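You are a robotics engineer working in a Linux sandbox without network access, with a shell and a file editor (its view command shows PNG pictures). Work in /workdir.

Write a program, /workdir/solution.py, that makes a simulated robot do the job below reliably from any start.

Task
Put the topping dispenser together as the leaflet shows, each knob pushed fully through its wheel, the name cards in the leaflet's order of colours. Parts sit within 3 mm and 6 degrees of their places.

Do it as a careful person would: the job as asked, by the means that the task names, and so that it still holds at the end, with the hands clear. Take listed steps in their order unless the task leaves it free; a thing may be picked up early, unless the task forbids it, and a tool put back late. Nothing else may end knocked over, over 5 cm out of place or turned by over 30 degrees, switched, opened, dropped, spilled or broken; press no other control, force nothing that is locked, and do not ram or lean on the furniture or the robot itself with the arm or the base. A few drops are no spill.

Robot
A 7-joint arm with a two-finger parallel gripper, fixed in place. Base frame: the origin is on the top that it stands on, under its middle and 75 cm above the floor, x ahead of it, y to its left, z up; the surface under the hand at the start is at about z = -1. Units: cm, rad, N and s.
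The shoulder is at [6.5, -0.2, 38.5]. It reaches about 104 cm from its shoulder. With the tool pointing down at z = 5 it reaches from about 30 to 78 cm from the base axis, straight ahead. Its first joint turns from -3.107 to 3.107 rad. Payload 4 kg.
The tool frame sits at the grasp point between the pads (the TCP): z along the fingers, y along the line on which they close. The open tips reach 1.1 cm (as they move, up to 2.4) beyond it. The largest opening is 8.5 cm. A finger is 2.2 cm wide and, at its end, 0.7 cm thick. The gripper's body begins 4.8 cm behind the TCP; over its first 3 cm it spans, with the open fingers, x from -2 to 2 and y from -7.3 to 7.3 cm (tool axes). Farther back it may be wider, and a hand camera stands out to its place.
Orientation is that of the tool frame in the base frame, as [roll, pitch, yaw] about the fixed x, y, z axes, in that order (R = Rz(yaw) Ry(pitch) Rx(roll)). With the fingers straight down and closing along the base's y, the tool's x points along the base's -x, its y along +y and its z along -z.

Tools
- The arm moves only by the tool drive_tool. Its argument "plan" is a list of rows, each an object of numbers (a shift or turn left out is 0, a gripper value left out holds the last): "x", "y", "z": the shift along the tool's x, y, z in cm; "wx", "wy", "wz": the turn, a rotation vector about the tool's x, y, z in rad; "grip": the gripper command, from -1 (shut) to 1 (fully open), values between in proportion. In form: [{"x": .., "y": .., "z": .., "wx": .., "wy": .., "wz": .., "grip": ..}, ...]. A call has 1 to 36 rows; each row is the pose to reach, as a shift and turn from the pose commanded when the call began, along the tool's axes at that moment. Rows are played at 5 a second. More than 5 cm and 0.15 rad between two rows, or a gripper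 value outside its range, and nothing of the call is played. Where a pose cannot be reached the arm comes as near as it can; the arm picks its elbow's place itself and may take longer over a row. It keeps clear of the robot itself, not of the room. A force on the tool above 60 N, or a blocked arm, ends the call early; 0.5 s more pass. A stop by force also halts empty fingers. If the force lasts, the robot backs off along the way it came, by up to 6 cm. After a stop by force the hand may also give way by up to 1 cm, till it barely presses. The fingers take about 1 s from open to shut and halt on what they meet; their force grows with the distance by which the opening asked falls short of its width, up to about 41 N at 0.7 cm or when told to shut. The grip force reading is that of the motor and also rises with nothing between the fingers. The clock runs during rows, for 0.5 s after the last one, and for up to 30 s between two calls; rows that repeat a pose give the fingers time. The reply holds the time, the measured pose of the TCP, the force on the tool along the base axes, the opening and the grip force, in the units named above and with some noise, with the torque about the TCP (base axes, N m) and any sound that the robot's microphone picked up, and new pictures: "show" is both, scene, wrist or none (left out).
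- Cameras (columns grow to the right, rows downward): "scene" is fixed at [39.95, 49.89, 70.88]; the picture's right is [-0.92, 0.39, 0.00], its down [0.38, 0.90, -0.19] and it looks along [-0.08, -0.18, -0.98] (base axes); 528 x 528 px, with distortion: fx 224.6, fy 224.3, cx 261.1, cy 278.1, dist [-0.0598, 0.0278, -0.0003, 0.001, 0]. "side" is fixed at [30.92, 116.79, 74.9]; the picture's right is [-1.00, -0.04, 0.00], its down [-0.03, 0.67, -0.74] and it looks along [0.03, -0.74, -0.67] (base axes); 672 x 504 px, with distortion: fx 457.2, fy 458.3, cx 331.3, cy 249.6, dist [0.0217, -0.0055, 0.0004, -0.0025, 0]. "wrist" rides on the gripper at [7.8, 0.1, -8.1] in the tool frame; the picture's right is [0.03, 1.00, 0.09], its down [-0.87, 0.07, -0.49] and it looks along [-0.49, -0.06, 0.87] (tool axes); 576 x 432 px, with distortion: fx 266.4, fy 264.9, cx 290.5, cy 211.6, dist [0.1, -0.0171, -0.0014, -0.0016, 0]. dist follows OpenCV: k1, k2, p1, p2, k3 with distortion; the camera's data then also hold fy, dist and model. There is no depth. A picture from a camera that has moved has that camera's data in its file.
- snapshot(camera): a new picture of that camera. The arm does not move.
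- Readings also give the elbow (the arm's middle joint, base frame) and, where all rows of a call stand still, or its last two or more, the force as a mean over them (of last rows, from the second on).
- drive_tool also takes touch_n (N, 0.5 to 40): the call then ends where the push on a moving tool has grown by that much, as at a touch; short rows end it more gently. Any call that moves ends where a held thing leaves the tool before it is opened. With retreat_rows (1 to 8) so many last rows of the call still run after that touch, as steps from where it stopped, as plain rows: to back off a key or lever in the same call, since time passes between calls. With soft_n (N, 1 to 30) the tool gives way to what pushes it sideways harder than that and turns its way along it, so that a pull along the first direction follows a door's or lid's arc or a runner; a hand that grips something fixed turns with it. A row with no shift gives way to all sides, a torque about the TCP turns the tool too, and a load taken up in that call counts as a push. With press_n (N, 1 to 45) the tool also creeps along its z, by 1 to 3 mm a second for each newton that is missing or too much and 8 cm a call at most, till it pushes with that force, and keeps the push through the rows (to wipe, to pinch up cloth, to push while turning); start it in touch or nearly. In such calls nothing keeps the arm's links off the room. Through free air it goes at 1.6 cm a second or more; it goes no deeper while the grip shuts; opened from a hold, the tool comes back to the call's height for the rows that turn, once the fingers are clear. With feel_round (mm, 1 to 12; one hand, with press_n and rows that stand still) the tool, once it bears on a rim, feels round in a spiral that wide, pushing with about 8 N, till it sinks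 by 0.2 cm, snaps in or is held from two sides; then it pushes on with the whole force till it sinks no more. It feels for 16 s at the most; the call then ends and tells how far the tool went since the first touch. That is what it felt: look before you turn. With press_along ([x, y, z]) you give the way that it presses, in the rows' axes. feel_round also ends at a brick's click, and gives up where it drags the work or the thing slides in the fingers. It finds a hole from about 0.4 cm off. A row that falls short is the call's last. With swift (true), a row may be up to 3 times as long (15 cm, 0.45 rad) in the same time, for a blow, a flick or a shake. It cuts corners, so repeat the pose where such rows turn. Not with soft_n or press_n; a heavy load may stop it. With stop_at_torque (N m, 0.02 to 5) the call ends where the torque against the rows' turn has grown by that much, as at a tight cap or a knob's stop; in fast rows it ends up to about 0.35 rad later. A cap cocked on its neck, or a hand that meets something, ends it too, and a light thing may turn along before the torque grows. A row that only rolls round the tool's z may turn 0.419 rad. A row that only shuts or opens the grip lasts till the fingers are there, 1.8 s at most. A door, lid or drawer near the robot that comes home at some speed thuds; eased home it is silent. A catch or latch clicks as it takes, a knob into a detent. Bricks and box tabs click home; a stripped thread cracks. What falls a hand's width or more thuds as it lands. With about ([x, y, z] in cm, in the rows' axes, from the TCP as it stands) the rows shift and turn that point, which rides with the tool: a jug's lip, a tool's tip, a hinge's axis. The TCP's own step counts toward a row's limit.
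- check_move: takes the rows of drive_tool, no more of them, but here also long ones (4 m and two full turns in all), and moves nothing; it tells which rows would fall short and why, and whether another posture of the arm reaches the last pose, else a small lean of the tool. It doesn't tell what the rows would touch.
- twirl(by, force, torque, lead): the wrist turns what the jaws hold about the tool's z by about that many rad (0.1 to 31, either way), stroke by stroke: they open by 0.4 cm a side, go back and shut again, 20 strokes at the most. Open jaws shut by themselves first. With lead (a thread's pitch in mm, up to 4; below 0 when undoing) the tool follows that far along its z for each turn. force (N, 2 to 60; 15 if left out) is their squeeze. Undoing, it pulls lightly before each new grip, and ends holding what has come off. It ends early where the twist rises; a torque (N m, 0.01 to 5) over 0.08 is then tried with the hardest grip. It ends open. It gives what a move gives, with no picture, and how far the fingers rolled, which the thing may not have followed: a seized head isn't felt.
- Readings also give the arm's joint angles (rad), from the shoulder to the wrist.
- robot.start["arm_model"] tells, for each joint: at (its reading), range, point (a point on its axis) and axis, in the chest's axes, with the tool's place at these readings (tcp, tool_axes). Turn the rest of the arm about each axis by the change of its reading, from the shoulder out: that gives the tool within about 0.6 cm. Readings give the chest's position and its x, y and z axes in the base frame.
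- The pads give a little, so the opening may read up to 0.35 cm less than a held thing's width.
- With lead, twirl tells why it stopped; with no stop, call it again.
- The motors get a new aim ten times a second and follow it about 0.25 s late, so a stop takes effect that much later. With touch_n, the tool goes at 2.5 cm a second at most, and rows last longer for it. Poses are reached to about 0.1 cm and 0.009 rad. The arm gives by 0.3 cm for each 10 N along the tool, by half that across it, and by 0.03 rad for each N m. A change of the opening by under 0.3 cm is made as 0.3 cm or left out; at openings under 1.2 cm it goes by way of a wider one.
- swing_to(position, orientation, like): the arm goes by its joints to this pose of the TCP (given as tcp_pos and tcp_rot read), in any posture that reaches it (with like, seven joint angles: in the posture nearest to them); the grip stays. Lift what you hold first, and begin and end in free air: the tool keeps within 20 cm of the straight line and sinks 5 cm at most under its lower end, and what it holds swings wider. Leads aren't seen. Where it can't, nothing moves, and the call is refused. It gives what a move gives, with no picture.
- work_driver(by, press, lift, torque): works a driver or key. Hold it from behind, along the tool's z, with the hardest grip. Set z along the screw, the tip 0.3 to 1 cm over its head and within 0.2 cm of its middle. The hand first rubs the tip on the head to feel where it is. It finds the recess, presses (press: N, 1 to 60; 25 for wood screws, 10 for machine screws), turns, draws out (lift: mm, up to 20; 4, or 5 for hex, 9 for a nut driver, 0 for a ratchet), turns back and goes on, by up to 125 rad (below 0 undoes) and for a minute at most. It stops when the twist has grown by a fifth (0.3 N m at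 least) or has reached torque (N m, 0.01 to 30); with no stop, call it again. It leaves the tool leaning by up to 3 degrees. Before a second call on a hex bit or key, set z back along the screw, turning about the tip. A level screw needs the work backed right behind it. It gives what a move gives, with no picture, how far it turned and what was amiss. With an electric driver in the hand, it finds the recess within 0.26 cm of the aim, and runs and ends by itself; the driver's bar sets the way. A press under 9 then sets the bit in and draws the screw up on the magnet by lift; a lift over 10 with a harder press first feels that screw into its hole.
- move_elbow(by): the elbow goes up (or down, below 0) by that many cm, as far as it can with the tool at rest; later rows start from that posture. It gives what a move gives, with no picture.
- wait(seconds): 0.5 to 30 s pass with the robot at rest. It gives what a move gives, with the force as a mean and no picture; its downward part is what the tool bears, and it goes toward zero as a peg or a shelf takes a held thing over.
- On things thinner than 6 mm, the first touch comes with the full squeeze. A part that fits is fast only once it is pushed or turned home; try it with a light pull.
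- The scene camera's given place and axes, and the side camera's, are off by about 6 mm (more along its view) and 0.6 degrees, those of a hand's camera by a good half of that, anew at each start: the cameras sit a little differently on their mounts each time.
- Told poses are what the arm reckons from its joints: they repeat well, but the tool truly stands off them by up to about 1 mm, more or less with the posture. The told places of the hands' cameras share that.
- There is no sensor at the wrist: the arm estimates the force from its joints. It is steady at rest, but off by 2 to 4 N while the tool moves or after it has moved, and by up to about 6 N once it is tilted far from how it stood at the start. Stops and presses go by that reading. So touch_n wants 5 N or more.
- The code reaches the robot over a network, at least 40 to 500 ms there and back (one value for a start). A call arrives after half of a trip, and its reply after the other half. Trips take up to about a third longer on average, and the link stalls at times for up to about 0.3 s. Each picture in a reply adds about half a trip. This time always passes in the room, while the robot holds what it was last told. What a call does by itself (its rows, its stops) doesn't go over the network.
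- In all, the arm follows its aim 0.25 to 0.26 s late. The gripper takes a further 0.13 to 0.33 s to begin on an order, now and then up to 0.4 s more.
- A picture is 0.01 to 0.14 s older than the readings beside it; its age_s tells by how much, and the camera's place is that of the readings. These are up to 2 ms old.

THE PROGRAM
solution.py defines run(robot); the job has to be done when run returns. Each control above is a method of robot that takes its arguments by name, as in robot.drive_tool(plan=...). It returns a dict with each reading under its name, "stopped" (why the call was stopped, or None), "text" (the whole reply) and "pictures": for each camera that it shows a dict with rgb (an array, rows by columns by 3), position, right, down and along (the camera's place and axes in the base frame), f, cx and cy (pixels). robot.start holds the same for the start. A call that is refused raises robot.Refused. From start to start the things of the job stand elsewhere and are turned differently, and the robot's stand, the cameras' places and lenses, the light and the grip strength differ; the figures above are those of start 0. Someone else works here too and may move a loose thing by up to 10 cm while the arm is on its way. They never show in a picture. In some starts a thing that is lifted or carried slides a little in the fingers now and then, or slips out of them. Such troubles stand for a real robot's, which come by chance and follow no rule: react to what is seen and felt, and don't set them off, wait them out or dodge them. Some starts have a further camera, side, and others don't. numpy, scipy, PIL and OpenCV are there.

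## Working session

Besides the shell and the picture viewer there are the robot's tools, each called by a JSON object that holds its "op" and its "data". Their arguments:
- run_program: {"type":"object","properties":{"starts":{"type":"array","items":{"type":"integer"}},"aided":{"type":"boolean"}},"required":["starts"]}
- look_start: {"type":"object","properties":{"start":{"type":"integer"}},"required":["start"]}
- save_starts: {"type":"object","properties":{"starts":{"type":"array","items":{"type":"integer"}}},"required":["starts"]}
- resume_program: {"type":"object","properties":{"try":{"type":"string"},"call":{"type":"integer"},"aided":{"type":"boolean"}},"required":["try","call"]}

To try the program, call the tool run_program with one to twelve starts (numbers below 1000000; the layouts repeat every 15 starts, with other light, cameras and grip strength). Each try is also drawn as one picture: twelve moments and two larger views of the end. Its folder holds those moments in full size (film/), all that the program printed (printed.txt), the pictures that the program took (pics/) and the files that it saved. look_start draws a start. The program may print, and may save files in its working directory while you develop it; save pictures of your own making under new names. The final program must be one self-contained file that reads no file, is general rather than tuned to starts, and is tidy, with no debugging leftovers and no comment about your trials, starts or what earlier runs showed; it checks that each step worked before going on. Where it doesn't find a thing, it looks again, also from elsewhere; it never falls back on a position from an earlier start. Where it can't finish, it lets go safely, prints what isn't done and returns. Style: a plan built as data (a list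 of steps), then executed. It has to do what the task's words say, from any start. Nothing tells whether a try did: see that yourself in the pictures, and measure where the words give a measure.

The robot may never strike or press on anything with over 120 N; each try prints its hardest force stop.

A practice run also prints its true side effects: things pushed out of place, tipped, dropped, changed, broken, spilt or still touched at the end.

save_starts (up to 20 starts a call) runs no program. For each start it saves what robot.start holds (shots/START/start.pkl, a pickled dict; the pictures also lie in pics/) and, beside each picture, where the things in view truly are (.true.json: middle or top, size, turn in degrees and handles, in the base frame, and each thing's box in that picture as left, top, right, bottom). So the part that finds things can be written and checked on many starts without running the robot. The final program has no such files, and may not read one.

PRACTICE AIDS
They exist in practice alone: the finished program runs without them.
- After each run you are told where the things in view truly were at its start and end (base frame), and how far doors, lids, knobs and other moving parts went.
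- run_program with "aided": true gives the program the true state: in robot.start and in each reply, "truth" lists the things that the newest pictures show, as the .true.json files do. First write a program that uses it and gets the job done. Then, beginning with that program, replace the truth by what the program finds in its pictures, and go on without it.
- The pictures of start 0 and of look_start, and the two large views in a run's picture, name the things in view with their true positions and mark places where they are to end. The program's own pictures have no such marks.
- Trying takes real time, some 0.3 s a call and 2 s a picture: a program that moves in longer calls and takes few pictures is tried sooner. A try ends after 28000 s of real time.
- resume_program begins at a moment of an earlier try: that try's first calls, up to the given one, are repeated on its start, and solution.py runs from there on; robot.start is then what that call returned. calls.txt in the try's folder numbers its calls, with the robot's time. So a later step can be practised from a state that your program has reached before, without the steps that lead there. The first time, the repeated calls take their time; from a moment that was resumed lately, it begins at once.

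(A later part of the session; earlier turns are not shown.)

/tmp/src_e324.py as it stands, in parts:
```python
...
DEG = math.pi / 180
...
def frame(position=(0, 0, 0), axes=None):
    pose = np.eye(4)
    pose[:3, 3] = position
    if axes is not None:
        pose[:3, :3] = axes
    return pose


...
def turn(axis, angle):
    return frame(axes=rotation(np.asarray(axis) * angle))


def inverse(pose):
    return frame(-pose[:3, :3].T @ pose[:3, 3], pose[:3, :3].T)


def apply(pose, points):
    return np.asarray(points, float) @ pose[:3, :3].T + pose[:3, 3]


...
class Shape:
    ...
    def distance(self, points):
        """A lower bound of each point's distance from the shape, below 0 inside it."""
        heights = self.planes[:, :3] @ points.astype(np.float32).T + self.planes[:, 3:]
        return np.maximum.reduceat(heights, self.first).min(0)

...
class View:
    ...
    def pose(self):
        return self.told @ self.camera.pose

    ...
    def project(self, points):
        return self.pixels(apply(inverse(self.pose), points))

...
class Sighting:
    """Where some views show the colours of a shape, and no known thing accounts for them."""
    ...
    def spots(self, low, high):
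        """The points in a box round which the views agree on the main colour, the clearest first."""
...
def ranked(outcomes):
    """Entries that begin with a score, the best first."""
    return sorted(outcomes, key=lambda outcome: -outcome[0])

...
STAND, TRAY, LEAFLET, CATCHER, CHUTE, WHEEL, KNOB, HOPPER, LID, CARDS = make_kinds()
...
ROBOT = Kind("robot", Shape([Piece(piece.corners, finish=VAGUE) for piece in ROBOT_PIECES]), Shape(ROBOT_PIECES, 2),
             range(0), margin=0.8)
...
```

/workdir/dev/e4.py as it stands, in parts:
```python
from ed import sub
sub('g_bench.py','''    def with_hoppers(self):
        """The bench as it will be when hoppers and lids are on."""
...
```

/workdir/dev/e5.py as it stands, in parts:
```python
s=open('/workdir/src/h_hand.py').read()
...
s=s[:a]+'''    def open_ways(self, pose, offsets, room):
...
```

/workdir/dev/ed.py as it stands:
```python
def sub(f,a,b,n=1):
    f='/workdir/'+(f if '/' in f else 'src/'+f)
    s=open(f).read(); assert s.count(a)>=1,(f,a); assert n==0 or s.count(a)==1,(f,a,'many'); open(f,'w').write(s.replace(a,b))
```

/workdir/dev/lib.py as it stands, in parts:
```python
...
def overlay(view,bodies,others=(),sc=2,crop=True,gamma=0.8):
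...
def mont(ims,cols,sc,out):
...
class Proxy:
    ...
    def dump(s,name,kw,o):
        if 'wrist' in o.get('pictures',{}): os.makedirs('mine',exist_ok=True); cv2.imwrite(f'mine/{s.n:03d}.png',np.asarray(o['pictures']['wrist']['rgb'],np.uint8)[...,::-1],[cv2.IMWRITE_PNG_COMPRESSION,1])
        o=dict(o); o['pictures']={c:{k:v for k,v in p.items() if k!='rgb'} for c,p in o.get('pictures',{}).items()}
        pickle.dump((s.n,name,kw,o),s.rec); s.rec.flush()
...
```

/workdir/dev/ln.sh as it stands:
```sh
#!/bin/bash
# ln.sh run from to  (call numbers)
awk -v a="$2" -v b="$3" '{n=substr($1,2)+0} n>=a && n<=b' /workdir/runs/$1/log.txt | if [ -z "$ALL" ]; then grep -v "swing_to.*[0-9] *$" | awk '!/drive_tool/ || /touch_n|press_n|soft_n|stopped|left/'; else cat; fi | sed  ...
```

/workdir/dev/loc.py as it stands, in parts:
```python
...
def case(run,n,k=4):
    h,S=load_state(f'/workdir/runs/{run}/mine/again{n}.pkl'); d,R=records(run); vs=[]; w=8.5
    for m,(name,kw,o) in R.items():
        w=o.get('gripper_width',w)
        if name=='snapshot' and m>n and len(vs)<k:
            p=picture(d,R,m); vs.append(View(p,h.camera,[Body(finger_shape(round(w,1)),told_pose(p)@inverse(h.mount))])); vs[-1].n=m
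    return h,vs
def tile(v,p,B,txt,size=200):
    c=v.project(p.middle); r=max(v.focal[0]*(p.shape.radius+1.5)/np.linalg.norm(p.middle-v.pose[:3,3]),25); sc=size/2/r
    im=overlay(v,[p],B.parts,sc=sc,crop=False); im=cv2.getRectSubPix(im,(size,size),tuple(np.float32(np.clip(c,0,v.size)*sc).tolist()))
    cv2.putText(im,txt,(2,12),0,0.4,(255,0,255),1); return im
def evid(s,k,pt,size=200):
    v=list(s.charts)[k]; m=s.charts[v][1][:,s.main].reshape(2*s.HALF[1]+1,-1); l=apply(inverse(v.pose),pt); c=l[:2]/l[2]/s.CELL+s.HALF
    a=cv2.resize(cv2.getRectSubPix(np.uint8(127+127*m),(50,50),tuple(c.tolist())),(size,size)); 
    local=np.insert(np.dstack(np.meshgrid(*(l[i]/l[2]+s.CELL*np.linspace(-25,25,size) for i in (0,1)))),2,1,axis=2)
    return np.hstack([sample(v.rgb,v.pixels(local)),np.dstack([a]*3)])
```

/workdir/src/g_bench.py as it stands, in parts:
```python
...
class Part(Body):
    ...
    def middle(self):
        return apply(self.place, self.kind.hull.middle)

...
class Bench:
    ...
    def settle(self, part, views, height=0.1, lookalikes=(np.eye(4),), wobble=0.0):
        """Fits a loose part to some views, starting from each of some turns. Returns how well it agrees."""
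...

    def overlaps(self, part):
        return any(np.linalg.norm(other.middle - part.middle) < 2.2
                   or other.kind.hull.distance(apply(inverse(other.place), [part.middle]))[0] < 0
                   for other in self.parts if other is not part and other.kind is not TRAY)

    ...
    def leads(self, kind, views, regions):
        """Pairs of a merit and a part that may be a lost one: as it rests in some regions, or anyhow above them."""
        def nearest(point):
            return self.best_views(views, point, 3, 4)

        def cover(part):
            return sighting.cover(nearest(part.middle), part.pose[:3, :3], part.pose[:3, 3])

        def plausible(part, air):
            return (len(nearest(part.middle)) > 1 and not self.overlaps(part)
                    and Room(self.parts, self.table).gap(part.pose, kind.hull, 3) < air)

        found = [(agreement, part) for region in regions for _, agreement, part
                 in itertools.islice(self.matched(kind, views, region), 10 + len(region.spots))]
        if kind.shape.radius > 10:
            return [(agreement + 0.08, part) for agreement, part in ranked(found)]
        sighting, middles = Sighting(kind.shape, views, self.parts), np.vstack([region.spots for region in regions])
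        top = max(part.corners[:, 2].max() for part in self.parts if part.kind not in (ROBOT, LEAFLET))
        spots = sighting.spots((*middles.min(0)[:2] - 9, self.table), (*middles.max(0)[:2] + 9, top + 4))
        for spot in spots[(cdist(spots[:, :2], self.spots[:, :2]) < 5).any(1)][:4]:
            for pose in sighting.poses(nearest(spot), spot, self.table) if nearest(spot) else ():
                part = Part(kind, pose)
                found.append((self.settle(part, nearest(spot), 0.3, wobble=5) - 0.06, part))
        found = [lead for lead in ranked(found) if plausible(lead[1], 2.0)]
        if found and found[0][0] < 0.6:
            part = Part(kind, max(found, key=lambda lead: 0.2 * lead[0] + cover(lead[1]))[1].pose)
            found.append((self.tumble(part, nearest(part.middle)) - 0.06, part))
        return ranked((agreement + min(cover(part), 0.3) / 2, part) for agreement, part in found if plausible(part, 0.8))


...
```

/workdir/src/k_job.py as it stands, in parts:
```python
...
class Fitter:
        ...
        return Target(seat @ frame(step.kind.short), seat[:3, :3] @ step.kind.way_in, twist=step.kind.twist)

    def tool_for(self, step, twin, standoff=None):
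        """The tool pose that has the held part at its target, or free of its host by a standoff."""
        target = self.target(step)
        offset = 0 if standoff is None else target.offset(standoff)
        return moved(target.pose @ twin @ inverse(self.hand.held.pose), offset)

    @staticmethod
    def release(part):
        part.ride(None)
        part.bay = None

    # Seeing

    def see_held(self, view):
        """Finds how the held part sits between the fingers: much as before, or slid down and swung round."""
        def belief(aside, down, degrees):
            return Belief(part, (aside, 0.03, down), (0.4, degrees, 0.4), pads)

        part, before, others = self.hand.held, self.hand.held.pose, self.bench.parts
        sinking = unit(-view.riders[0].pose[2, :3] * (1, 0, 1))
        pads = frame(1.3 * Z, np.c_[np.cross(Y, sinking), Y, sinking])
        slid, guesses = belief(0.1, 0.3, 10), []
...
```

```bash
cd /workdir/runs; for s in 1 3 8 2 7 6 4 0; do echo "== $s"; grep -E "DROP (hopper|chute)|leads (hopper|chute)|accept (hopper|chute)|STEP.*(hopper|chute) \(" 041_start$s/log.txt | sed 's/ [0-9]*s\]/]/; s/  */ /g; s/, /,/g; s/cpu.*//' | awk '/STEP/{s=$0;next} {if(s!=""){print substr(s,1,34); s=""} print}' | cut -c1-120 | head -14; done; cat ../dev/l6.py
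```

```text
== 1
[118] STEP 4 chute (right) 17:03:2
[125] DROP chute [29.2 55.5 7.4] fall 2.4
[147] leads chute 4 [(0.52,[13.7,21.7,15.3]),(0.37,[12.7,20.8,14.7]),(0.07,[12.3,20.0,14.4])] 
[153] leads chute 5 [(0.09,[8.2,18.1,13.8]),(0.09,[8.2,17.7,14.3]),(0.09,[8.1,17.9,13.9])] 
[153] leads chute 7 [(0.39,[27.9,35.9,12.0]),(0.38,[7.7,14.2,2.6]),(0.26,[38.2,-28.3,3.0])] 
[184] leads chute 22 [(0.43,[8.0,12.5,2.6]),(0.34,[9.0,-8.3,2.5]),(0.34,[8.3,12.5,3.0])] 
[190] leads chute 5 [(0.37,[10.2,3.9,6.3]),(0.31,[8.4,12.8,2.0]),(0.3,[9.9,4.6,5.2])] 
[223] leads chute 40 [(0.27,[7.0,22.8,3.6]),(0.25,[7.2,23.0,3.0]),(0.25,[7.0,22.8,3.6])] 
[231] leads chute 4 [(-0.03,[-0.3,65.8,12.7]),(-0.03,[0.3,65.5,13.6]),(-0.03,[-0.4,65.8,13.1])] 
[231] leads chute 4 [(0.31,[0.2,65.5,13.7]),(-0.0,[20.1,19.5,2.5]),(-0.01,[19.2,20.6,2.5])] 
[262] leads chute 19 [(0.45,[-8.2,26.9,3.1]),(0.43,[-7.0,26.3,3.6]),(0.33,[7.8,-8.2,1.6])] 
[277] leads chute 5 [(0.29,[-7.1,22.7,4.3]),(-0.05,[-5.7,23.3,3.0]),(-0.05,[-5.7,23.0,3.0])] 
[297] leads chute 4 [(0.34,[-0.2,21.3,2.6]),(-0.05,[-5.9,22.4,3.0]),(-0.08,[-1.2,22.4,3.0])] 
[334] leads chute 39 [(0.13,[8.4,-7.5,2.1]),(0.09,[8.8,12.6,13.7]),(0.09,[8.8,11.8,13.6])] 
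== 3
[131] STEP 2 chute (left) 17:06:42
[142] DROP chute [26.4 29.6 18. ] fall 12.9
[153] leads chute 4 [(0.45,[13.2,8.7,11.8]),(0.37,[9.6,7.5,4.4]),(0.26,[8.8,23.1,3.3])] 
[162] leads chute 5 [(0.5,[8.4,8.3,2.8]),(0.48,[8.4,8.4,2.7]),(0.47,[8.6,11.1,2.8])] 
[162] leads chute 7 [(0.38,[8.9,8.6,3.4]),(0.36,[10.6,2.7,4.4]),(0.33,[8.5,8.2,2.7])] 
[192] leads chute 22 [(0.47,[8.8,11.7,3.7]),(0.44,[10.9,0.7,5.2]),(0.43,[9.4,-7.2,2.8])] 
[200] leads chute 5 [(0.09,[7.5,8.1,14.5]),(0.09,[8.2,8.4,14.9]),(0.09,[9.3,7.9,14.5])] 
[208] leads chute 5 [(0.09,[10.5,-5.7,14.0]),(0.09,[10.6,-5.4,14.1]),(0.09,[12.0,-4.2,14.0])] 
[217] leads chute 5 [(0.32,[10.5,-2.8,6.6]),(0.27,[10.7,-2.2,6.4]),(0.26,[3.7,-10.4,5.8])] 
[248] leads chute 46 [(0.49,[8.7,8.8,2.8]),(0.47,[8.6,9.1,2.5]),(0.36,[8.1,9.7,2.8])] 
[248] accept chute [8.4 8.3 2.8] up [-1. 0. 0.]
[268] STEP 3 chute (middle) 17:29:
[279] DROP chute [48.5 41.9 13.6] fall 8.4
[291] leads chute 4 [(0.68,[45.1,41.4,3.2]),(0.46,[45.7,42.0,3.3]),(0.4,[45.4,41.8,3.5])] 
== 8
[121] STEP 2 chute (left) 17:03:40
[137] leads chute 4 [(0.79,[21.4,46.9,3.1]),(0.74,[21.4,46.9,3.1]),(0.44,[21.4,46.9,3.4])] 
[146] leads chute 5 [(0.82,[21.3,46.9,3.1]),(0.46,[20.8,45.9,2.8]),(0.43,[21.6,46.7,2.8])] 
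[146] accept chute [21.3 46.9 3.1] up [-0. 0. 1.]
[155] DROP chute [21.7 45.7 18. ] fall 12.9
[166] leads chute 4 [(0.8,[14.8,50.5,2.7]),(0.78,[14.8,50.5,2.6]),(0.73,[14.8,50.5,2.6])] 
[172] leads chute 5 [(0.8,[14.8,50.5,2.6]),(0.74,[14.8,50.4,2.6]),(0.69,[14.7,50.5,2.6])] 
[172] accept chute [14.8 50.5 2.6] up [ 1. -0. 0.]
[192] STEP 3 chute (middle) 17:08:
[201] DROP chute [39.1 39. 14.6] fall 9.6
[213] leads chute 4 [(0.85,[44.2,41.2,2.6]),(0.85,[44.2,41.2,2.6]),(0.78,[44.2,41.2,2.6])] 
[213] accept chute [44.2 41.2 2.6] up [0. 1. 0.]
[249] STEP 4 chute (right) 17:10:4
[259] DROP chute [35.2 40.9 18. ] fall 14.6
== 2
[100] STEP 2 chute (left) 17:02:27
[110] DROP chute [49.5 9.6 15.1] fall 9.8
[122] leads chute 4 [(0.97,[56.0,15.5,2.8]),(0.9,[55.9,15.5,2.8]),(0.89,[56.0,15.4,2.8])] 
[122] accept chute [56. 15.5 2.8] up [-1. -0. 0.01]
[164] STEP 4 chute (right) 17:05:2
[172] DROP chute [56.1 16.1 10.4] fall 4.0
[184] leads chute 4 [(0.85,[55.7,16.8,3.0]),(0.85,[55.7,16.8,3.0]),(0.72,[55.6,16.4,2.7])] 
[184] accept chute [55.7 16.8 3. ] up [0.99 0. 0.16]
[421] STEP 12 hopper (right) 17:15
[431] DROP hopper [35.6 -1.9 25.7] fall 14.8
[442] leads hopper 4 [(0.55,[37.2,24.0,8.0]),(-0.03,[20.5,14.0,4.2]),(-0.06,[37.5,23.9,7.7])] 
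[448] leads hopper 5 [(0.2,[32.7,28.9,5.2]),(-0.31,[33.0,27.2,5.7]),(-0.37,[33.0,27.2,5.7])] 
[448] leads hopper 7 [(0.3,[85.2,27.7,6.7]),(0.13,[19.3,-38.6,4.2]),(0.06,[19.2,-38.8,4.4])] 
[479] leads hopper 22 [(0.43,[11.1,2.7,16.8]),(0.09,[11.6,2.2,16.1]),(0.07,[14.3,10.6,15.7])] 
== 7
[80] STEP 2 chute (left) 17:02:24
[93] leads chute 4 [(0.89,[53.4,34.2,2.3]),(0.89,[53.4,34.2,2.3]),(0.83,[53.4,34.2,2.3])] 
[93] accept chute [53.4 34.2 2.3] up [ 0.01 -0. 1. ]
[603] STEP 12 hopper (right) 17:56
[615] DROP hopper [35.1 -6.6 30. ] fall 19.9
[626] leads hopper 4 [(-0.01,[17.1,10.1,3.4]),(-0.06,[19.2,15.0,3.4]),(-0.06,[19.9,6.2,4.8])] 
[626] leads hopper 4 [(-0.01,[18.9,2.6,4.8]),(-0.03,[18.6,9.3,3.4]),(-0.06,[16.1,-12.5,3.4])] 
[657] leads hopper 19 [(-0.01,[-1.7,21.1,3.4]),(-0.05,[17.5,8.2,3.4]),(-0.06,[17.9,18.7,3.4])] 
[689] leads hopper 34 [(0.09,[7.0,14.9,17.9]),(0.09,[7.7,15.7,18.1]),(0.09,[9.1,17.4,17.2])] 
[708] STEP 13 hopper (middle) 18:1
[717] DROP hopper [ 17.1 -23. 20.2] fall 10.2
[730] leads hopper 4 [(0.58,[29.2,-20.4,4.1]),(0.53,[29.2,-20.4,4.0]),(0.0,[8.3,-10.5,16.6])] 
[736] leads hopper 5 [(0.43,[29.2,-20.4,4.1]),(-0.11,[28.8,-20.0,3.4]),(-0.14,[29.2,-20.7,3.4])] 
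[736] leads hopper 7 [(0.47,[29.2,-20.4,4.1]),(0.47,[29.2,-20.4,4.1]),(0.27,[20.0,82.3,3.4])] 
== 6
[105] STEP 2 chute (left) 17:02:19
[115] DROP chute [38. 4.9 18. ] fall 12.8
[133] leads chute 4 [(0.44,[13.1,0.4,7.4]),(0.05,[14.1,0.8,7.4]),(0.05,[15.7,2.5,7.7])] 
[141] leads chute 5 [(0.09,[9.0,8.3,13.8]),(0.09,[8.0,7.9,14.3]),(0.09,[8.4,8.4,14.6])] 
[141] leads chute 7 [(0.31,[47.5,23.2,3.2]),(0.31,[12.5,-39.9,3.6]),(0.3,[47.4,23.1,3.2])] 
[172] leads chute 22 [(0.09,[11.8,-5.8,13.0]),(0.09,[11.2,-6.2,13.5]),(0.09,[12.0,-5.2,13.7])] 
[210] leads chute 37 [(0.34,[9.4,-6.4,2.5]),(0.31,[9.0,-8.4,2.4]),(0.09,[11.6,-5.5,13.5])] 
[551] STEP 14 hopper (left) 17:31:
[559] DROP hopper [ 11.3 -32.1 18.5] fall 6.5
[571] leads hopper 4 [(0.44,[2.2,-14.5,17.3]),(0.03,[3.9,-14.8,16.3]),(0.01,[8.4,-8.2,11.8])] 
[578] leads hopper 5 [(0.09,[6.0,-9.2,17.0]),(0.09,[5.6,-9.0,17.1]),(0.09,[5.2,-8.7,17.4])] 
[578] leads hopper 7 [(0.09,[6.4,-9.3,16.9]),(0.09,[6.1,-9.1,17.1]),(0.09,[6.2,-9.1,17.0])] 
[611] leads hopper 22 [(0.09,[6.1,-8.7,17.3]),(0.09,[4.9,-8.5,17.4]),(0.09,[6.7,-8.3,17.1])] 
[646] leads hopper 37 [(0.09,[6.3,-9.0,17.3]),(0.09,[6.8,-8.8,17.3]),(0.09,[6.5,-8.9,17.5])] 
== 4
[96] STEP 2 chute (left) 17:02:29
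[107] DROP chute [25.2 20.4 18. ] fall 13.1
[125] leads chute 4 [(0.09,[11.4,15.4,13.7]),(0.09,[11.3,14.4,13.8]),(0.09,[11.8,15.7,13.6])] 
[125] leads chute 4 [(0.74,[-10.9,20.8,3.3]),(0.6,[-11.8,20.4,2.4]),(0.38,[71.7,26.7,2.3])] 
[142] leads chute 5 [(0.07,[-10.0,16.7,13.8]),(0.07,[-9.9,16.8,13.8]),(0.07,[-10.0,16.3,14.2])] 
[155] leads chute 3 [(0.44,[-8.8,17.9,14.3]),(0.09,[-10.3,17.5,14.0]),(0.09,[-9.8,16.8,12.8])] 
[188] leads chute 23 [(0.46,[-1.4,-12.6,12.4]),(0.37,[6.6,-9.2,2.4]),(0.35,[-2.2,-14.7,11.8])] 
[197] leads chute 5 [(0.3,[4.1,-9.9,3.3]),(0.29,[5.1,-10.0,2.4]),(0.25,[5.1,-10.0,2.4])] 
[228] leads chute 41 [(0.32,[7.0,-8.6,1.9]),(0.3,[7.5,-8.7,2.3]),(0.3,[7.6,-8.8,2.4])] 
[261] leads chute 4 [(0.4,[11.2,2.8,5.4]),(0.4,[11.5,2.6,6.1]),(0.37,[11.3,2.4,6.0])] 
[269] leads chute 5 [(0.09,[12.0,-4.4,14.1]),(0.09,[11.5,-4.4,14.0]),(0.09,[12.0,-4.8,13.7])] 
[269] leads chute 7 [(0.81,[49.9,17.2,2.4]),(0.8,[49.9,17.2,2.4]),(0.75,[49.9,17.2,2.4])] 
[275] leads chute 5 [(0.65,[49.8,17.2,2.3]),(0.63,[49.8,17.2,2.4]),(0.63,[49.8,17.2,2.4])] 
[275] accept chute [49.8 17.2 2.3] up [ 1. -0.01 0. ]
== 0
[140] STEP 4 chute (right) 17:04:1
[148] DROP chute [ 9.7 72.5 10.4] fall 6.2
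[160] leads chute 4 [(0.87,[9.3,72.5,2.1]),(0.83,[9.3,72.5,2.1]),(0.45,[8.7,72.8,2.2])] 
[160] accept chute [ 9.3 72.5 2.1] up [-0. 0. 1.]
[386] STEP 13 hopper (middle) 17:1
[393] DROP hopper [60.1 -2.9 12.2] fall 2.4
[670] STEP 14 hopper (left) 17:31:
[678] DROP hopper [56.3 -1.8 19.9] fall 10.0
[689] leads hopper 4 [(-0.05,[55.3,9.5,3.2]),(-0.1,[45.0,17.1,3.2]),(-0.11,[55.3,9.5,3.2])] 
[689] leads hopper 4 [(0.5,[50.3,35.1,3.9]),(-0.01,[51.5,34.7,3.2]),(-0.05,[48.8,28.3,3.2])] 
[696] leads hopper 5 [(-0.05,[48.9,38.6,3.2]),(-0.06,[49.6,35.5,3.2]),(-0.11,[48.9,31.7,3.2])] 
[732] leads hopper 22 [(0.56,[6.2,10.3,4.9]),(0.05,[6.9,9.4,6.5]),(0.04,[6.5,11.3,6.0])] 
[740] leads hopper 5 [(0.59,[8.2,7.8,6.4]),(0.52,[8.2,9.0,6.9]),(0.47,[8.0,7.8,6.0])] 
[773] leads hopper 40 [(0.61,[8.2,7.7,6.5]),(0.61,[8.5,8.2,6.7]),(0.46,[6.1,11.3,7.0])] 
from loc import *
C=[('039_start38',321),('039_start38',424),('039_start46',701),('039_start45',202),('039_start45',375)]+[(f'040_start{s}',n) for s,n in [(0,62),(2,173),(5,198),(5,84),(5,378),(5,419),(5,458),(5,500),(5,575),(5,742),(5,771),(6,88)]]
if len(sys.argv)>2: C=[(a.split(':')[0],int(a.split(':')[1])) for a in sys.argv[2:]]
else: C=C[int(sys.argv[1])::2]
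ims=[]
for run,n in C:
    h,vs=case(run,n); B=h.bench; spot=h.arm.pose[:3,3]*(1,1,0)+B.table*Z
    for kind in ON_TABLE+ON_TRAY:
        if B.missing(kind) and not (run=='040_start5' and n>200 and kind is CHUTE):
            t=time.process_time(); L=B.leads(kind,vs,Survey(h).on_tray(kind)+[squares(frame(spot),12,12,14 if kind.shape.radius>10 else 6,**fallen(kind))])
            print(run,n,kind.name,[(round(float(m),2),q.middle.round(1).tolist(),q.pose[2,:3].round(1).tolist()) for m,q in L[:2]],round(time.process_time()-t),flush=True)
            if L: ims+=[tile(v,L[0][1],B,f'{run[4:]} {n} {L[0][0]:.2f}',190) for v in vs]
mont(ims,8,1,f'l{sys.argv[1]}.png')
```

```bash
cd /workdir/dev; python - <<'E'
from ed import *
sub('g_bench.py','''    def overlaps(self, part):
        return any(''','''    @staticmethod
    def by_the_robot(points):
        return ROBOT.hull.distance(points * (1, 1, 0) + 9 * Z) < 2.5

    def overlaps(self, part):
        if self.by_the_robot(part.middle[None])[0]:
            return True
        return any(''')
sub('g_bench.py','''spots[(cdist(spots[:, :2], self.spots[:, :2]) < 5).any(1)][:4]''','''spots[(cdist(spots[:, :2], self.spots[:, :2]) < 5).any(1) & ~self.by_the_robot(spots)][:4]''')
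E
cat tr.py; for s in 1 2 3 4 6 7 8; do echo $s $(ls ../runs/041_start$s/mine | grep again | sed 's/again//;s/.pkl//' | sort -n) "|" $(grep DROP ../runs/041_start$s/log.txt | grep -E "hopper|chute" | awk '{print $1 $4}'); done; grep -n "def overlay" -A16 lib.py
```

```text
from lib import *
def track(run,word,a,b):
    d,R=records(run); last=[]
    for n,(nm,kw,o) in R.items():
        if a<=n<=b and nm=='snapshot' and o.get('truth'):
            T=o['truth']; T=T['wrist'] if isinstance(T,dict) and 'wrist' in T else T; T=T['things'] if isinstance(T,dict) else T
            for t in T:
                if word in t['name'] and all(math.dist(t['centre'],c)>0.3 for c in last): last.append(t['centre']); print('  ',n,t['name'][-6:],t['centre'],t.get('yaw'),t.get('foot_top_z'))
if __name__=='__main__':
    for a in sys.argv[1:]:
        r,w,x,y=a.split(':'); print(a); track(r,w,int(x),int(y))
1 139 223 334 485 501 550 595 728 767 807 839 892 922 942 986 997 1077 1089 | [125chute [592hopper
2 63 113 175 216 285 390 434 550 645 742 764 786 808 830 852 874 896 928 951 977 1022 | [110chute [172chute [431hopper [547hopper
3 91 145 282 341 350 360 370 424 465 506 555 668 678 686 694 712 728 795 826 846 866 886 | [142chute [279chute [552hopper
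4 59 117 253 278 443 538 624 647 652 656 660 664 668 672 676 792 879 | [107chute [440chute [734hopper [1065hopper
6 62 125 254 262 270 278 352 412 453 497 562 679 718 782 824 | [115chute [559hopper
7 84 187 310 424 564 573 583 593 618 720 818 833 847 861 875 889 903 917 937 948 960 978 1005 1020 1090 1168 1246 1334 1375 1386 1396 1404 1412 1420 | [615hopper [717hopper
8 62 128 158 204 262 359 399 448 538 671 793 805 814 825 909 917 925 933 941 969 985 996 1004 1012 | [155chute [201chute [259chute [535hopper
16:def overlay(view,bodies,others=(),sc=2,crop=True,gamma=0.8):
17-    im=cv2.resize(view.rgb,None,fx=sc,fy=sc,interpolation=cv2.INTER_CUBIC); im=(255*(im/255.)**gamma).astype(np.uint8)
18-    allp=[]
19-    for b in bodies:
20-        o=Outline(view,b,others,most=2000)
21-        if not len(o.points): continue
22-        o.search(2.5); r=o.residuals()[0]; px=o.locate()[1]; allp.append(px)
23-        for p,s,m in zip(px,o.strength,r):
24-            col=(255,0,0) if s==0 else (0,255,0) if abs(m)<0.7 else (255,255,0)
25-            q=(p+0.5)*sc-0.5
26-            cv2.circle(im,(int(round(q[0])),int(round(q[1]))),1,col,-1)
27-    if crop and allp:
28-        a=np.vstack(allp); lo=np.maximum(a.min(0)-25,0)*sc; hi=(a.max(0)+25)*sc
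29-        im=im[int(lo[1]):int(hi[1]),int(lo[0]):int(hi[0])]
30-    return np.ascontiguousarray(im)
31-def mont(ims,cols,sc,out):
32-    ims=[cv2.resize(i,None,fx=sc,fy=sc,interpolation=cv2.INTER_CUBIC if sc>1 else cv2.INTER_AREA) if sc!=1 else i for i in ims]
```

```bash
cd /workdir/dev; python tr.py 041_start2:opper:420:570 041_start3:opper:545:600 041_start7:opper:600:740 041_start8:opper:525:580 041_start6:hute:108:200 041_start3:hute:135:200 041_start4:hute:100:140 041_start4:opper:725:800  041_start1:hute:120:160| cut -c1-70 | paste -sd' ' | sed 's/041_/\n041_/g; s/, /,/g; s/  */ /g'
```

```text
041_start2:opper:420:570 425 hopper [33.7,-33.9,5.7] 60.0 [0.0,11.5] 425 er lid [44.6,-23.7,1.6] 33.0 [0.0,3.3] 425 hopper [23.5,-29.6,5.7] 47.0 [0.0,11.5] 425 er lid [34.5,-16.7,1.6] 55.0 [0.0,3.3] 429 hopper [23.6,-29.6,8.2] 47.0 [2.4,14.0] 436 hopper [42.5,-13.5,5.2] 79.0 [0.0,10.3] 436 er lid [34.2,-16.8,1.6] 55.0 [0.0,3.3] 525 hopper [33.7,-34.0,8.2] 60.0 [2.4,13.9] 529 hopper [42.4,21.2,22.2] 46.0 [16.5,28.0] 534 hopper [42.5,21.3,18.7] 46.0 [12.9,24.4] 
041_start3:opper:545:600 547 hopper [53.3,-22.7,5.7] 75.0 [0.0,11.5] 547 er lid [49.5,-7.5,1.6] 76.0 [0.0,3.3] 547 hopper [35.5,-21.6,5.7] 96.0 [0.0,11.5] 547 er lid [37.2,-10.5,1.6] 90.0 [0.0,3.3] 551 hopper [35.5,-21.7,8.1] 96.0 [2.4,13.9] 557 hopper [57.2,-24.1,5.7] 85.0 [0.0,11.5] 557 hopper [46.5,-21.9,4.3] 79.0 [0.0,8.6] 
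041_start7:opper:600:740 601 hopper [48.6,-24.5,4.9] 62.0 [-0.8,10.7] 601 er lid [48.9,-7.0,0.8] 98.0 [-0.8,2.5] 601 hopper [35.4,-22.5,4.9] 87.0 [-0.8,10.7] 601 er lid [36.2,-8.2,0.8] 93.0 [-0.8,2.5] 613 hopper [35.4,-22.5,7.4] 87.0 [1.6,13.2] 620 hopper [35.4,-8.6,6.2] 90.0 [0.5,12.0] 620 er lid [36.0,-8.7,0.8] 94.0 [-0.8,2.5] 697 hopper [48.6,-24.5,7.4] 61.0 [1.6,13.2] 701 hopper [33.0,26.1,21.5] 82.0 [15.7,27.4] 706 hopper [33.0,26.2,17.9] 82.0 [12.1,23.6] 
041_start8:opper:525:580 527 hopper [20.2,35.1,18.6] 114.0 [12.8,24.3] 527 er lid [49.9,2.3,1.5] 111.0 [-0.1,3.2] 527 hopper [37.4,-18.0,5.6] 74.0 [-0.1,11.4] 527 er lid [39.0,-3.0,1.5] 77.0 [-0.1,3.2] 534 hopper [37.4,-18.0,8.1] 73.0 [2.3,13.9] 540 hopper [56.4,-22.3,4.2] 85.0 [-0.1,8.5] 
041_start6:hute:108:200 109 chute [49.8,27.9,3.2] 45.0 [-0.1,6.5] 109 chute [53.4,36.3,3.2] 54.0 [-0.1,6.5] 109 chute [58.6,44.1,3.2] 31.0 [-0.1,6.5] 113 chute [53.4,36.2,5.7] 54.0 [2.4,9.0] 119 chute [37.0,3.6,11.8] 71.0 [8.5,15.1] 
041_start3:hute:135:200 136 chute [26.1,38.5,3.3] 99.0 [0.0,6.6] 136 chute [20.8,49.4,3.3] 65.0 [0.0,6.6] 136 chute [51.5,46.5,3.3] 73.0 [0.0,6.6] 140 chute [26.0,38.5,5.8] 100.0 [2.5,9.1] 147 chute [25.6,28.1,11.9] 94.0 [8.6,15.2] 
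041_start4:hute:100:140 100 chute [25.2,45.9,2.9] 72.0 [-0.4,6.2] 100 chute [56.2,52.7,2.9] 78.0 [-0.4,6.2] 100 chute [26.9,66.5,2.9] 83.0 [-0.4,6.2] 104 chute [26.9,66.6,5.4] 83.0 [2.1,8.7] 111 chute [25.0,23.3,9.9] 89.0 [6.6,13.2] 
041_start4:opper:725:800 730 hopper [48.6,-21.2,5.4] 93.0 [-0.4,11.1] 730 er lid [50.5,-7.3,1.3] 76.0 [-0.4,2.9] 730 hopper [38.0,-16.7,5.4] 79.0 [-0.4,11.1] 730 er lid [38.6,-4.2,1.3] 75.0 [-0.4,2.9] 734 hopper [48.6,-21.2,7.9] 93.0 [2.2,13.7] 740 hopper [24.9,12.8,19.3] 89.0 [13.4,25.1] 740 hopper [34.2,-13.6,5.4] 123.0 [-0.4,11.1] 742 hopper [25.0,12.0,20.2] 89.0 [13.7,26.7] 744 hopper [24.9,12.8,21.9] 90.0 [16.1,27.7] 789 hopper [48.0,24.1,8.2] 179.0 [2.4,14.0] 794 hopper [47.9,24.0,5.4] 179.0 [-0.4,11.1] 
041_start1:hute:120:160 121 chute [27.0,22.1,10.0] 84.0 [6.7,13.3] 121 chute [29.2,55.5,3.0] 62.0 [-0.3,6.3] 121 chute [25.9,11.7,10.0] 84.0 [6.7,13.3] 125 chute [29.2,55.5,5.5] 62.0 [2.2,8.8] 131 chute [27.6,37.1,11.4] 72.0 [8.0,14.9] 134 chute [27.3,36.2,11.1] 175.0 [8.3,13.9]
```

```bash
cd /workdir/dev; cat > l7.py <<'E'
from loc import *
C=[('041_start2',434,HOPPER,(42.5,-13.5,5.2)),('041_start3',555,HOPPER,(46.5,-21.9,4.3)),('041_start7',618,HOPPER,(35.4,-8.6,6.2)),('041_start8',538,HOPPER,(56.4,-22.3,4.2)),('041_start7',720,HOPPER,(29.2,-20.4,4.1)),('041_start1',139,CHUTE,(27.3,36.2,11.1)),('041_start3',145,CHUTE,(25.6,28.1,11.9)),('041_start6',125,CHUTE,(37,3.6,11.8)),('041_start4',117,CHUTE,(25,23.3,9.9))]
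if __name__=='__main__':
  ims=[]
  for run,n,kind,xyz in C:
    h,vs=case(run,n); B=h.bench; p=np.array(xyz)
    for v in vs:
        c=v.project(p); sc=95/(v.focal[0]*10/np.linalg.norm(p-v.pose[:3,3]))
        im=cv2.getRectSubPix(overlay(v,[],sc=sc,crop=False),(190,190),tuple(np.float32(np.clip(c,0,v.size)*sc).tolist())); cv2.putText(im,f'{run[4:]} {v.n}',(2,12),0,0.4,(255,0,255),1); ims.append(im)
  mont(ims,8,1,'a.png')
E
python l7.py; W=130 ./ln.sh 041_start3 142 146;  W=130 ./ln.sh 041_start6 115 126; W=130 ./ln.sh 041_start4 107 118
```

```text
[142 DROP chute [26.4 29.6 18. ] fall 12.9
[144 TROUBLE in go it slipped out of the fingers
[145 look_again [26.4 27.1 17.9]
[115 DROP chute [38. 4.9 18. ] fall 12.8
[117 TROUBLE in go it slipped out of the fingers
[121 stand 0.81 0.02 0.01 0 / 0 0 -0.1
[121 measure chute (left) 0.1 -0.26 -0.54 0.86 / -4.1 5.8 7.3
[123 stand 0.79 0.01 -0.01 0 / 0 0.0 -0.0
[123 measure chute (left) 0.09 0.20 0.22 1.22 / 2.7 -1.2 -2.2
[125 stand 0.81 -0.01 0.01 0 / 0 0 0.0
[125 measure chute (left) 0.08 0.13 -0.08 0.97 / -0.6 -0.2 -0.1
[125 look_again [37. 2.8 18. ]
[107 DROP chute [25.2 20.4 18. ] fall 13.1
[109 TROUBLE in go it slipped out of the fingers
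[113 stand 0.77 0.03 -0.03 -0.01 / 0 0.0 0.0
[113 measure chute (left) 0.1 -0.04 0.11 0.02 / -0.2 -0.1 -0.3
[115 stand 0.78 0.01 0 0 / 0 0.0 -0.0
[115 measure chute (left) 0.12 0 0.15 0.02 / 0.8 -0.3 -0.1
[117 stand 0.79 0 0 0 / 0 0 0.0
[117 measure chute (left) 0.1 0 0.15 0.02 / 0.8 -0.4 -0.1
[117 look_again [25.2 18.3 18. ]
```

View /workdir/v/a.png

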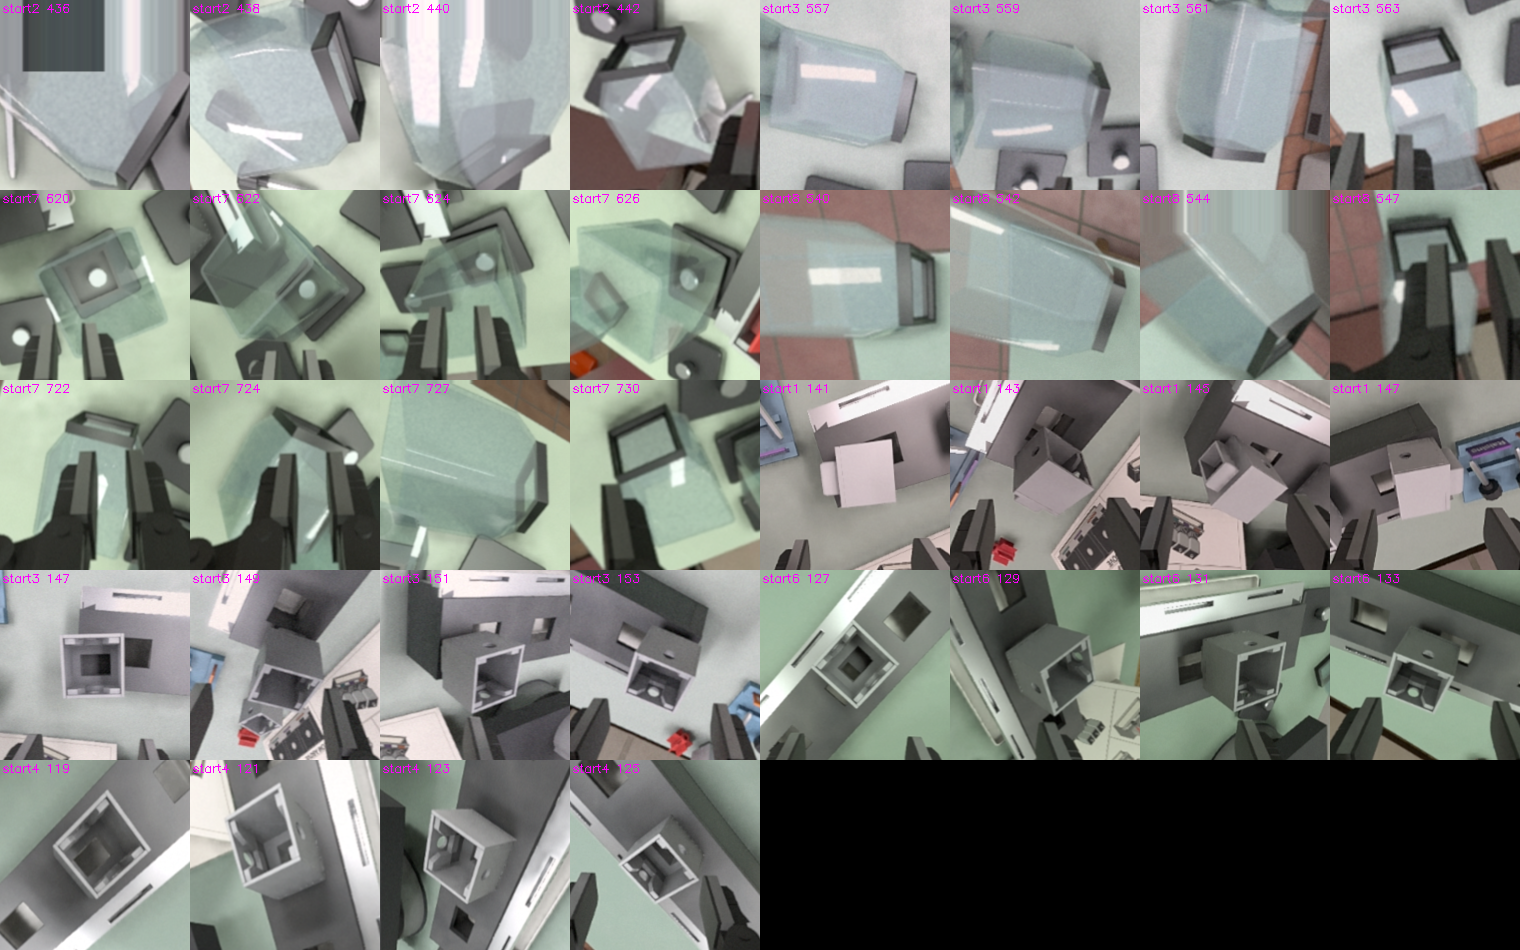

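```bash
cd /workdir/dev; python - <<'E'
from l7 import *
ims=[]; out={}
for run,n,kind,xyz in C[:5]:
    h,vs=case(run,n); B=h.bench; res=[]
    for rest in ([kind.rests[0]] if n==618 else [kind.rests[1],turn(X,105*DEG)]):
      for yaw in range(0,360,15):
        p=Part(kind,frame(xyz)@turn(Z,yaw*DEG)@frame(axes=rest[:3,:3])@frame(-kind.hull.middle)); res.append((B.settle(p,vs,0.3,wobble=3),p))
    a,p=ranked(res)[0]; out[run,n]=p.pose; s=Sighting(kind.shape,vs,B.parts)
    sp=s.spots((*p.middle[:2]-25,B.table),(*p.middle[:2]+25,20))
    print(run,n,round(a,2),p.middle.round(1),'cover',s.cover(vs,p.pose[:3,:3],p.pose[:3,3]).round(2),'spots',apply(inverse(p.pose),sp[:5]).round(0).tolist(),flush=True)
    ims+=[tile(v,p,B,f'{a:.2f}',250) for v in vs]+[evid(s,3,p.pose[:3,3],250)[:,i*250:i*250+250] for i in (0,1)]
pickle.dump(out,open('/tmp/hp.pkl','wb')); mont(ims,6,1,'a.png')
E
```

```text
041_start2 434 0.64 [ 42.5 -13.5   5.2] cover -0.25 spots []
041_start3 555 0.52 [ 46.5 -21.9   4.3] cover -0.25 spots [[7.0, 13.0, -19.0], [22.0, 2.0, 13.0], [-21.0, -0.0, 17.0], [-26.0, 8.0, -2.0], [-26.0, -2.0, 1.0]]
041_start7 618 0.63 [35.4 -8.6  6.1] cover -0.38 spots [[-5.0, -23.0, 3.0], [-11.0, -24.0, 2.0], [-13.0, -21.0, 8.0], [3.0, -12.0, 12.0], [5.0, -9.0, 15.0]]
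041_start8 538 0.55 [ 56.5 -22.3   4.2] cover -0.18 spots [[-16.0, -3.0, 13.0], [-15.0, -0.0, 10.0], [-13.0, 5.0, 3.0], [-14.0, 3.0, 6.0], [-25.0, -4.0, -8.0]]
041_start7 720 0.67 [ 29.2 -20.4   4. ] cover -0.16 spots [[14.0, 6.0, -12.0], [11.0, 9.0, -15.0], [13.0, -5.0, -15.0], [-15.0, 14.0, -7.0], [-20.0, 6.0, -20.0]]
```

View /workdir/v/a.png

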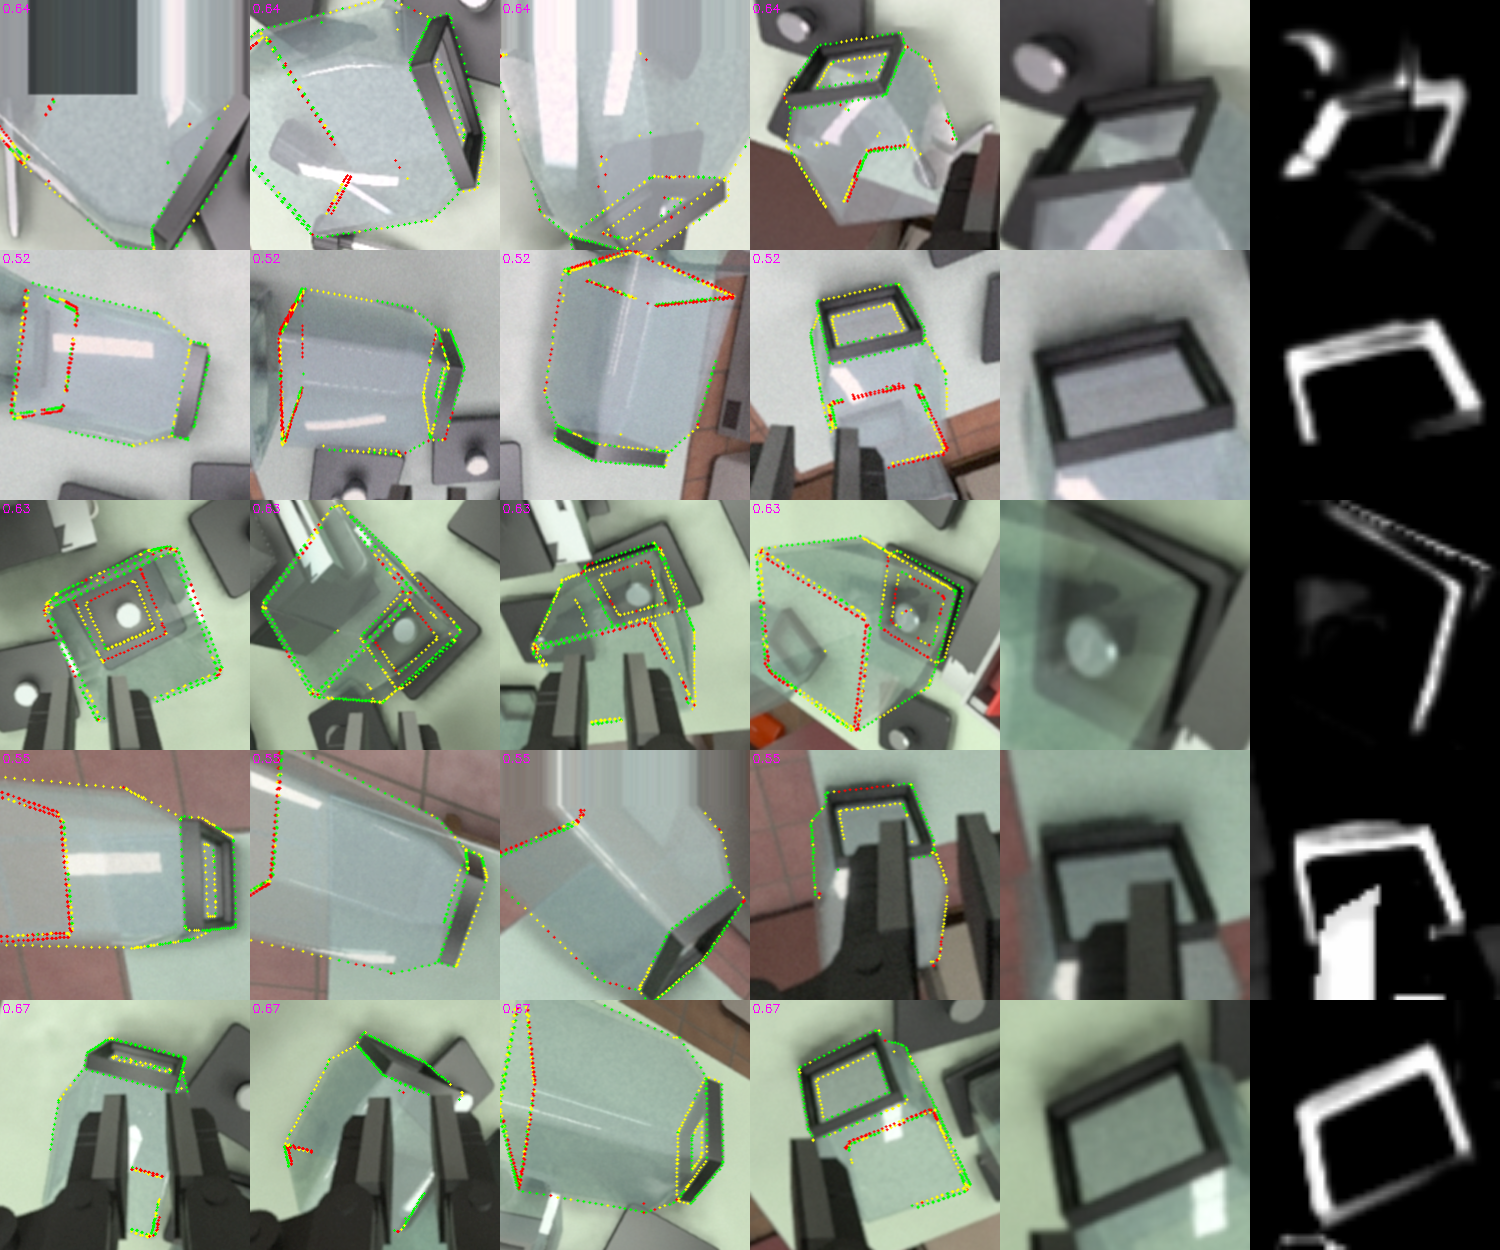

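```bash
cd /workdir/dev; sed -n 1,30p ../src/b_shape.py; grep -n "finishes" ../src/*.py | cut -c1-170 | grep -v "^../src/b_shape"
```

```text
# ----------------------------------------------------------------------------------------------
# Shapes: unions of convex pieces, each with its rough colour
# ----------------------------------------------------------------------------------------------

NOTHING, MATT, SHINY, CLEAR, VAGUE = range(5)


class Piece:
    """The convex hull of some corners. A clear piece tints what is behind it; a vague one only hides it."""

    def __init__(self, corners, colour=(0, 0, 0), finish=MATT):
        self.corners, self.colour, self.finish = np.array(corners, float), np.array(colour, float), finish
        planes = ConvexHull(self.corners).equations
        self.planes = planes[np.unique(planes.round(4) + 0.0, axis=0, return_index=True)[1]]

    def edges(self):
        on_face = np.abs(self.corners @ self.planes[:, :3].T + self.planes[:, 3]) < 1e-4
        shared = on_face.astype(int) @ on_face.T
        return [(self.corners[i], self.corners[j]) for i, j in zip(*np.nonzero(np.triu(shared, 1) >= 2))]

    def placed(self, pose):
        return Piece(apply(pose, self.corners), self.colour, self.finish)


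def span(extent):
    return (-extent, extent) if np.isscalar(extent) else extent


def box(x, y, z, *look, **kind):
../src/d_view.py:86:        finishes = np.full(len(rays), NOTHING)
../src/d_view.py:97:                ranges[hit], finishes[hit] = reach[first], shape.finishes[piece]
../src/d_view.py:102:        return ranges, colours, np.where(tinted & (finishes == NOTHING), CLEAR, finishes)
../src/d_view.py:118:        _, colours, finishes = self.trace(unit(points.reshape(-1, 3) - self.pose[:3, 3]), bodies)
../src/d_view.py:119:        return colours.reshape(points.shape).astype(np.float32), finishes.reshape(points.shape[:-1])
../src/d_view.py:152:    known, finishes = view.expect(points, list(others) + view.riders)
../src/d_view.py:154:    seen[(finishes == VAGUE) | ~view.shows(pixels)] = 0
../src/d_view.py:206:        ranges, expected, finishes = view.trace(rays, others + view.riders)
../src/d_view.py:209:        faces = (expected.sum(1) * (finishes != NOTHING) * (ranges > 0)).round(2)
../src/d_view.py:270:        ranges, colours, finishes = view.astride(local, 0.6 * normals[inside], scene)
../src/d_view.py:272:        size, shiny = np.linalg.norm(vivid(step), axis=1), (finishes == SHINY).any(0)
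../src/d_view.py:273:        behind, vague = ranges - 0.988 * np.linalg.norm(local, axis=1), finishes == VAGUE
../src/d_view.py:274:        faint = (size > 0.1) & (size < 0.3) & (finishes == NOTHING).any(0) & ~shiny  # counts along broad faces only
../src/d_view.py:285:        glassy = (finishes.min(0, initial=VAGUE) == NOTHING) & (finishes.max(0, initial=NOTHING) == CLEAR)
```

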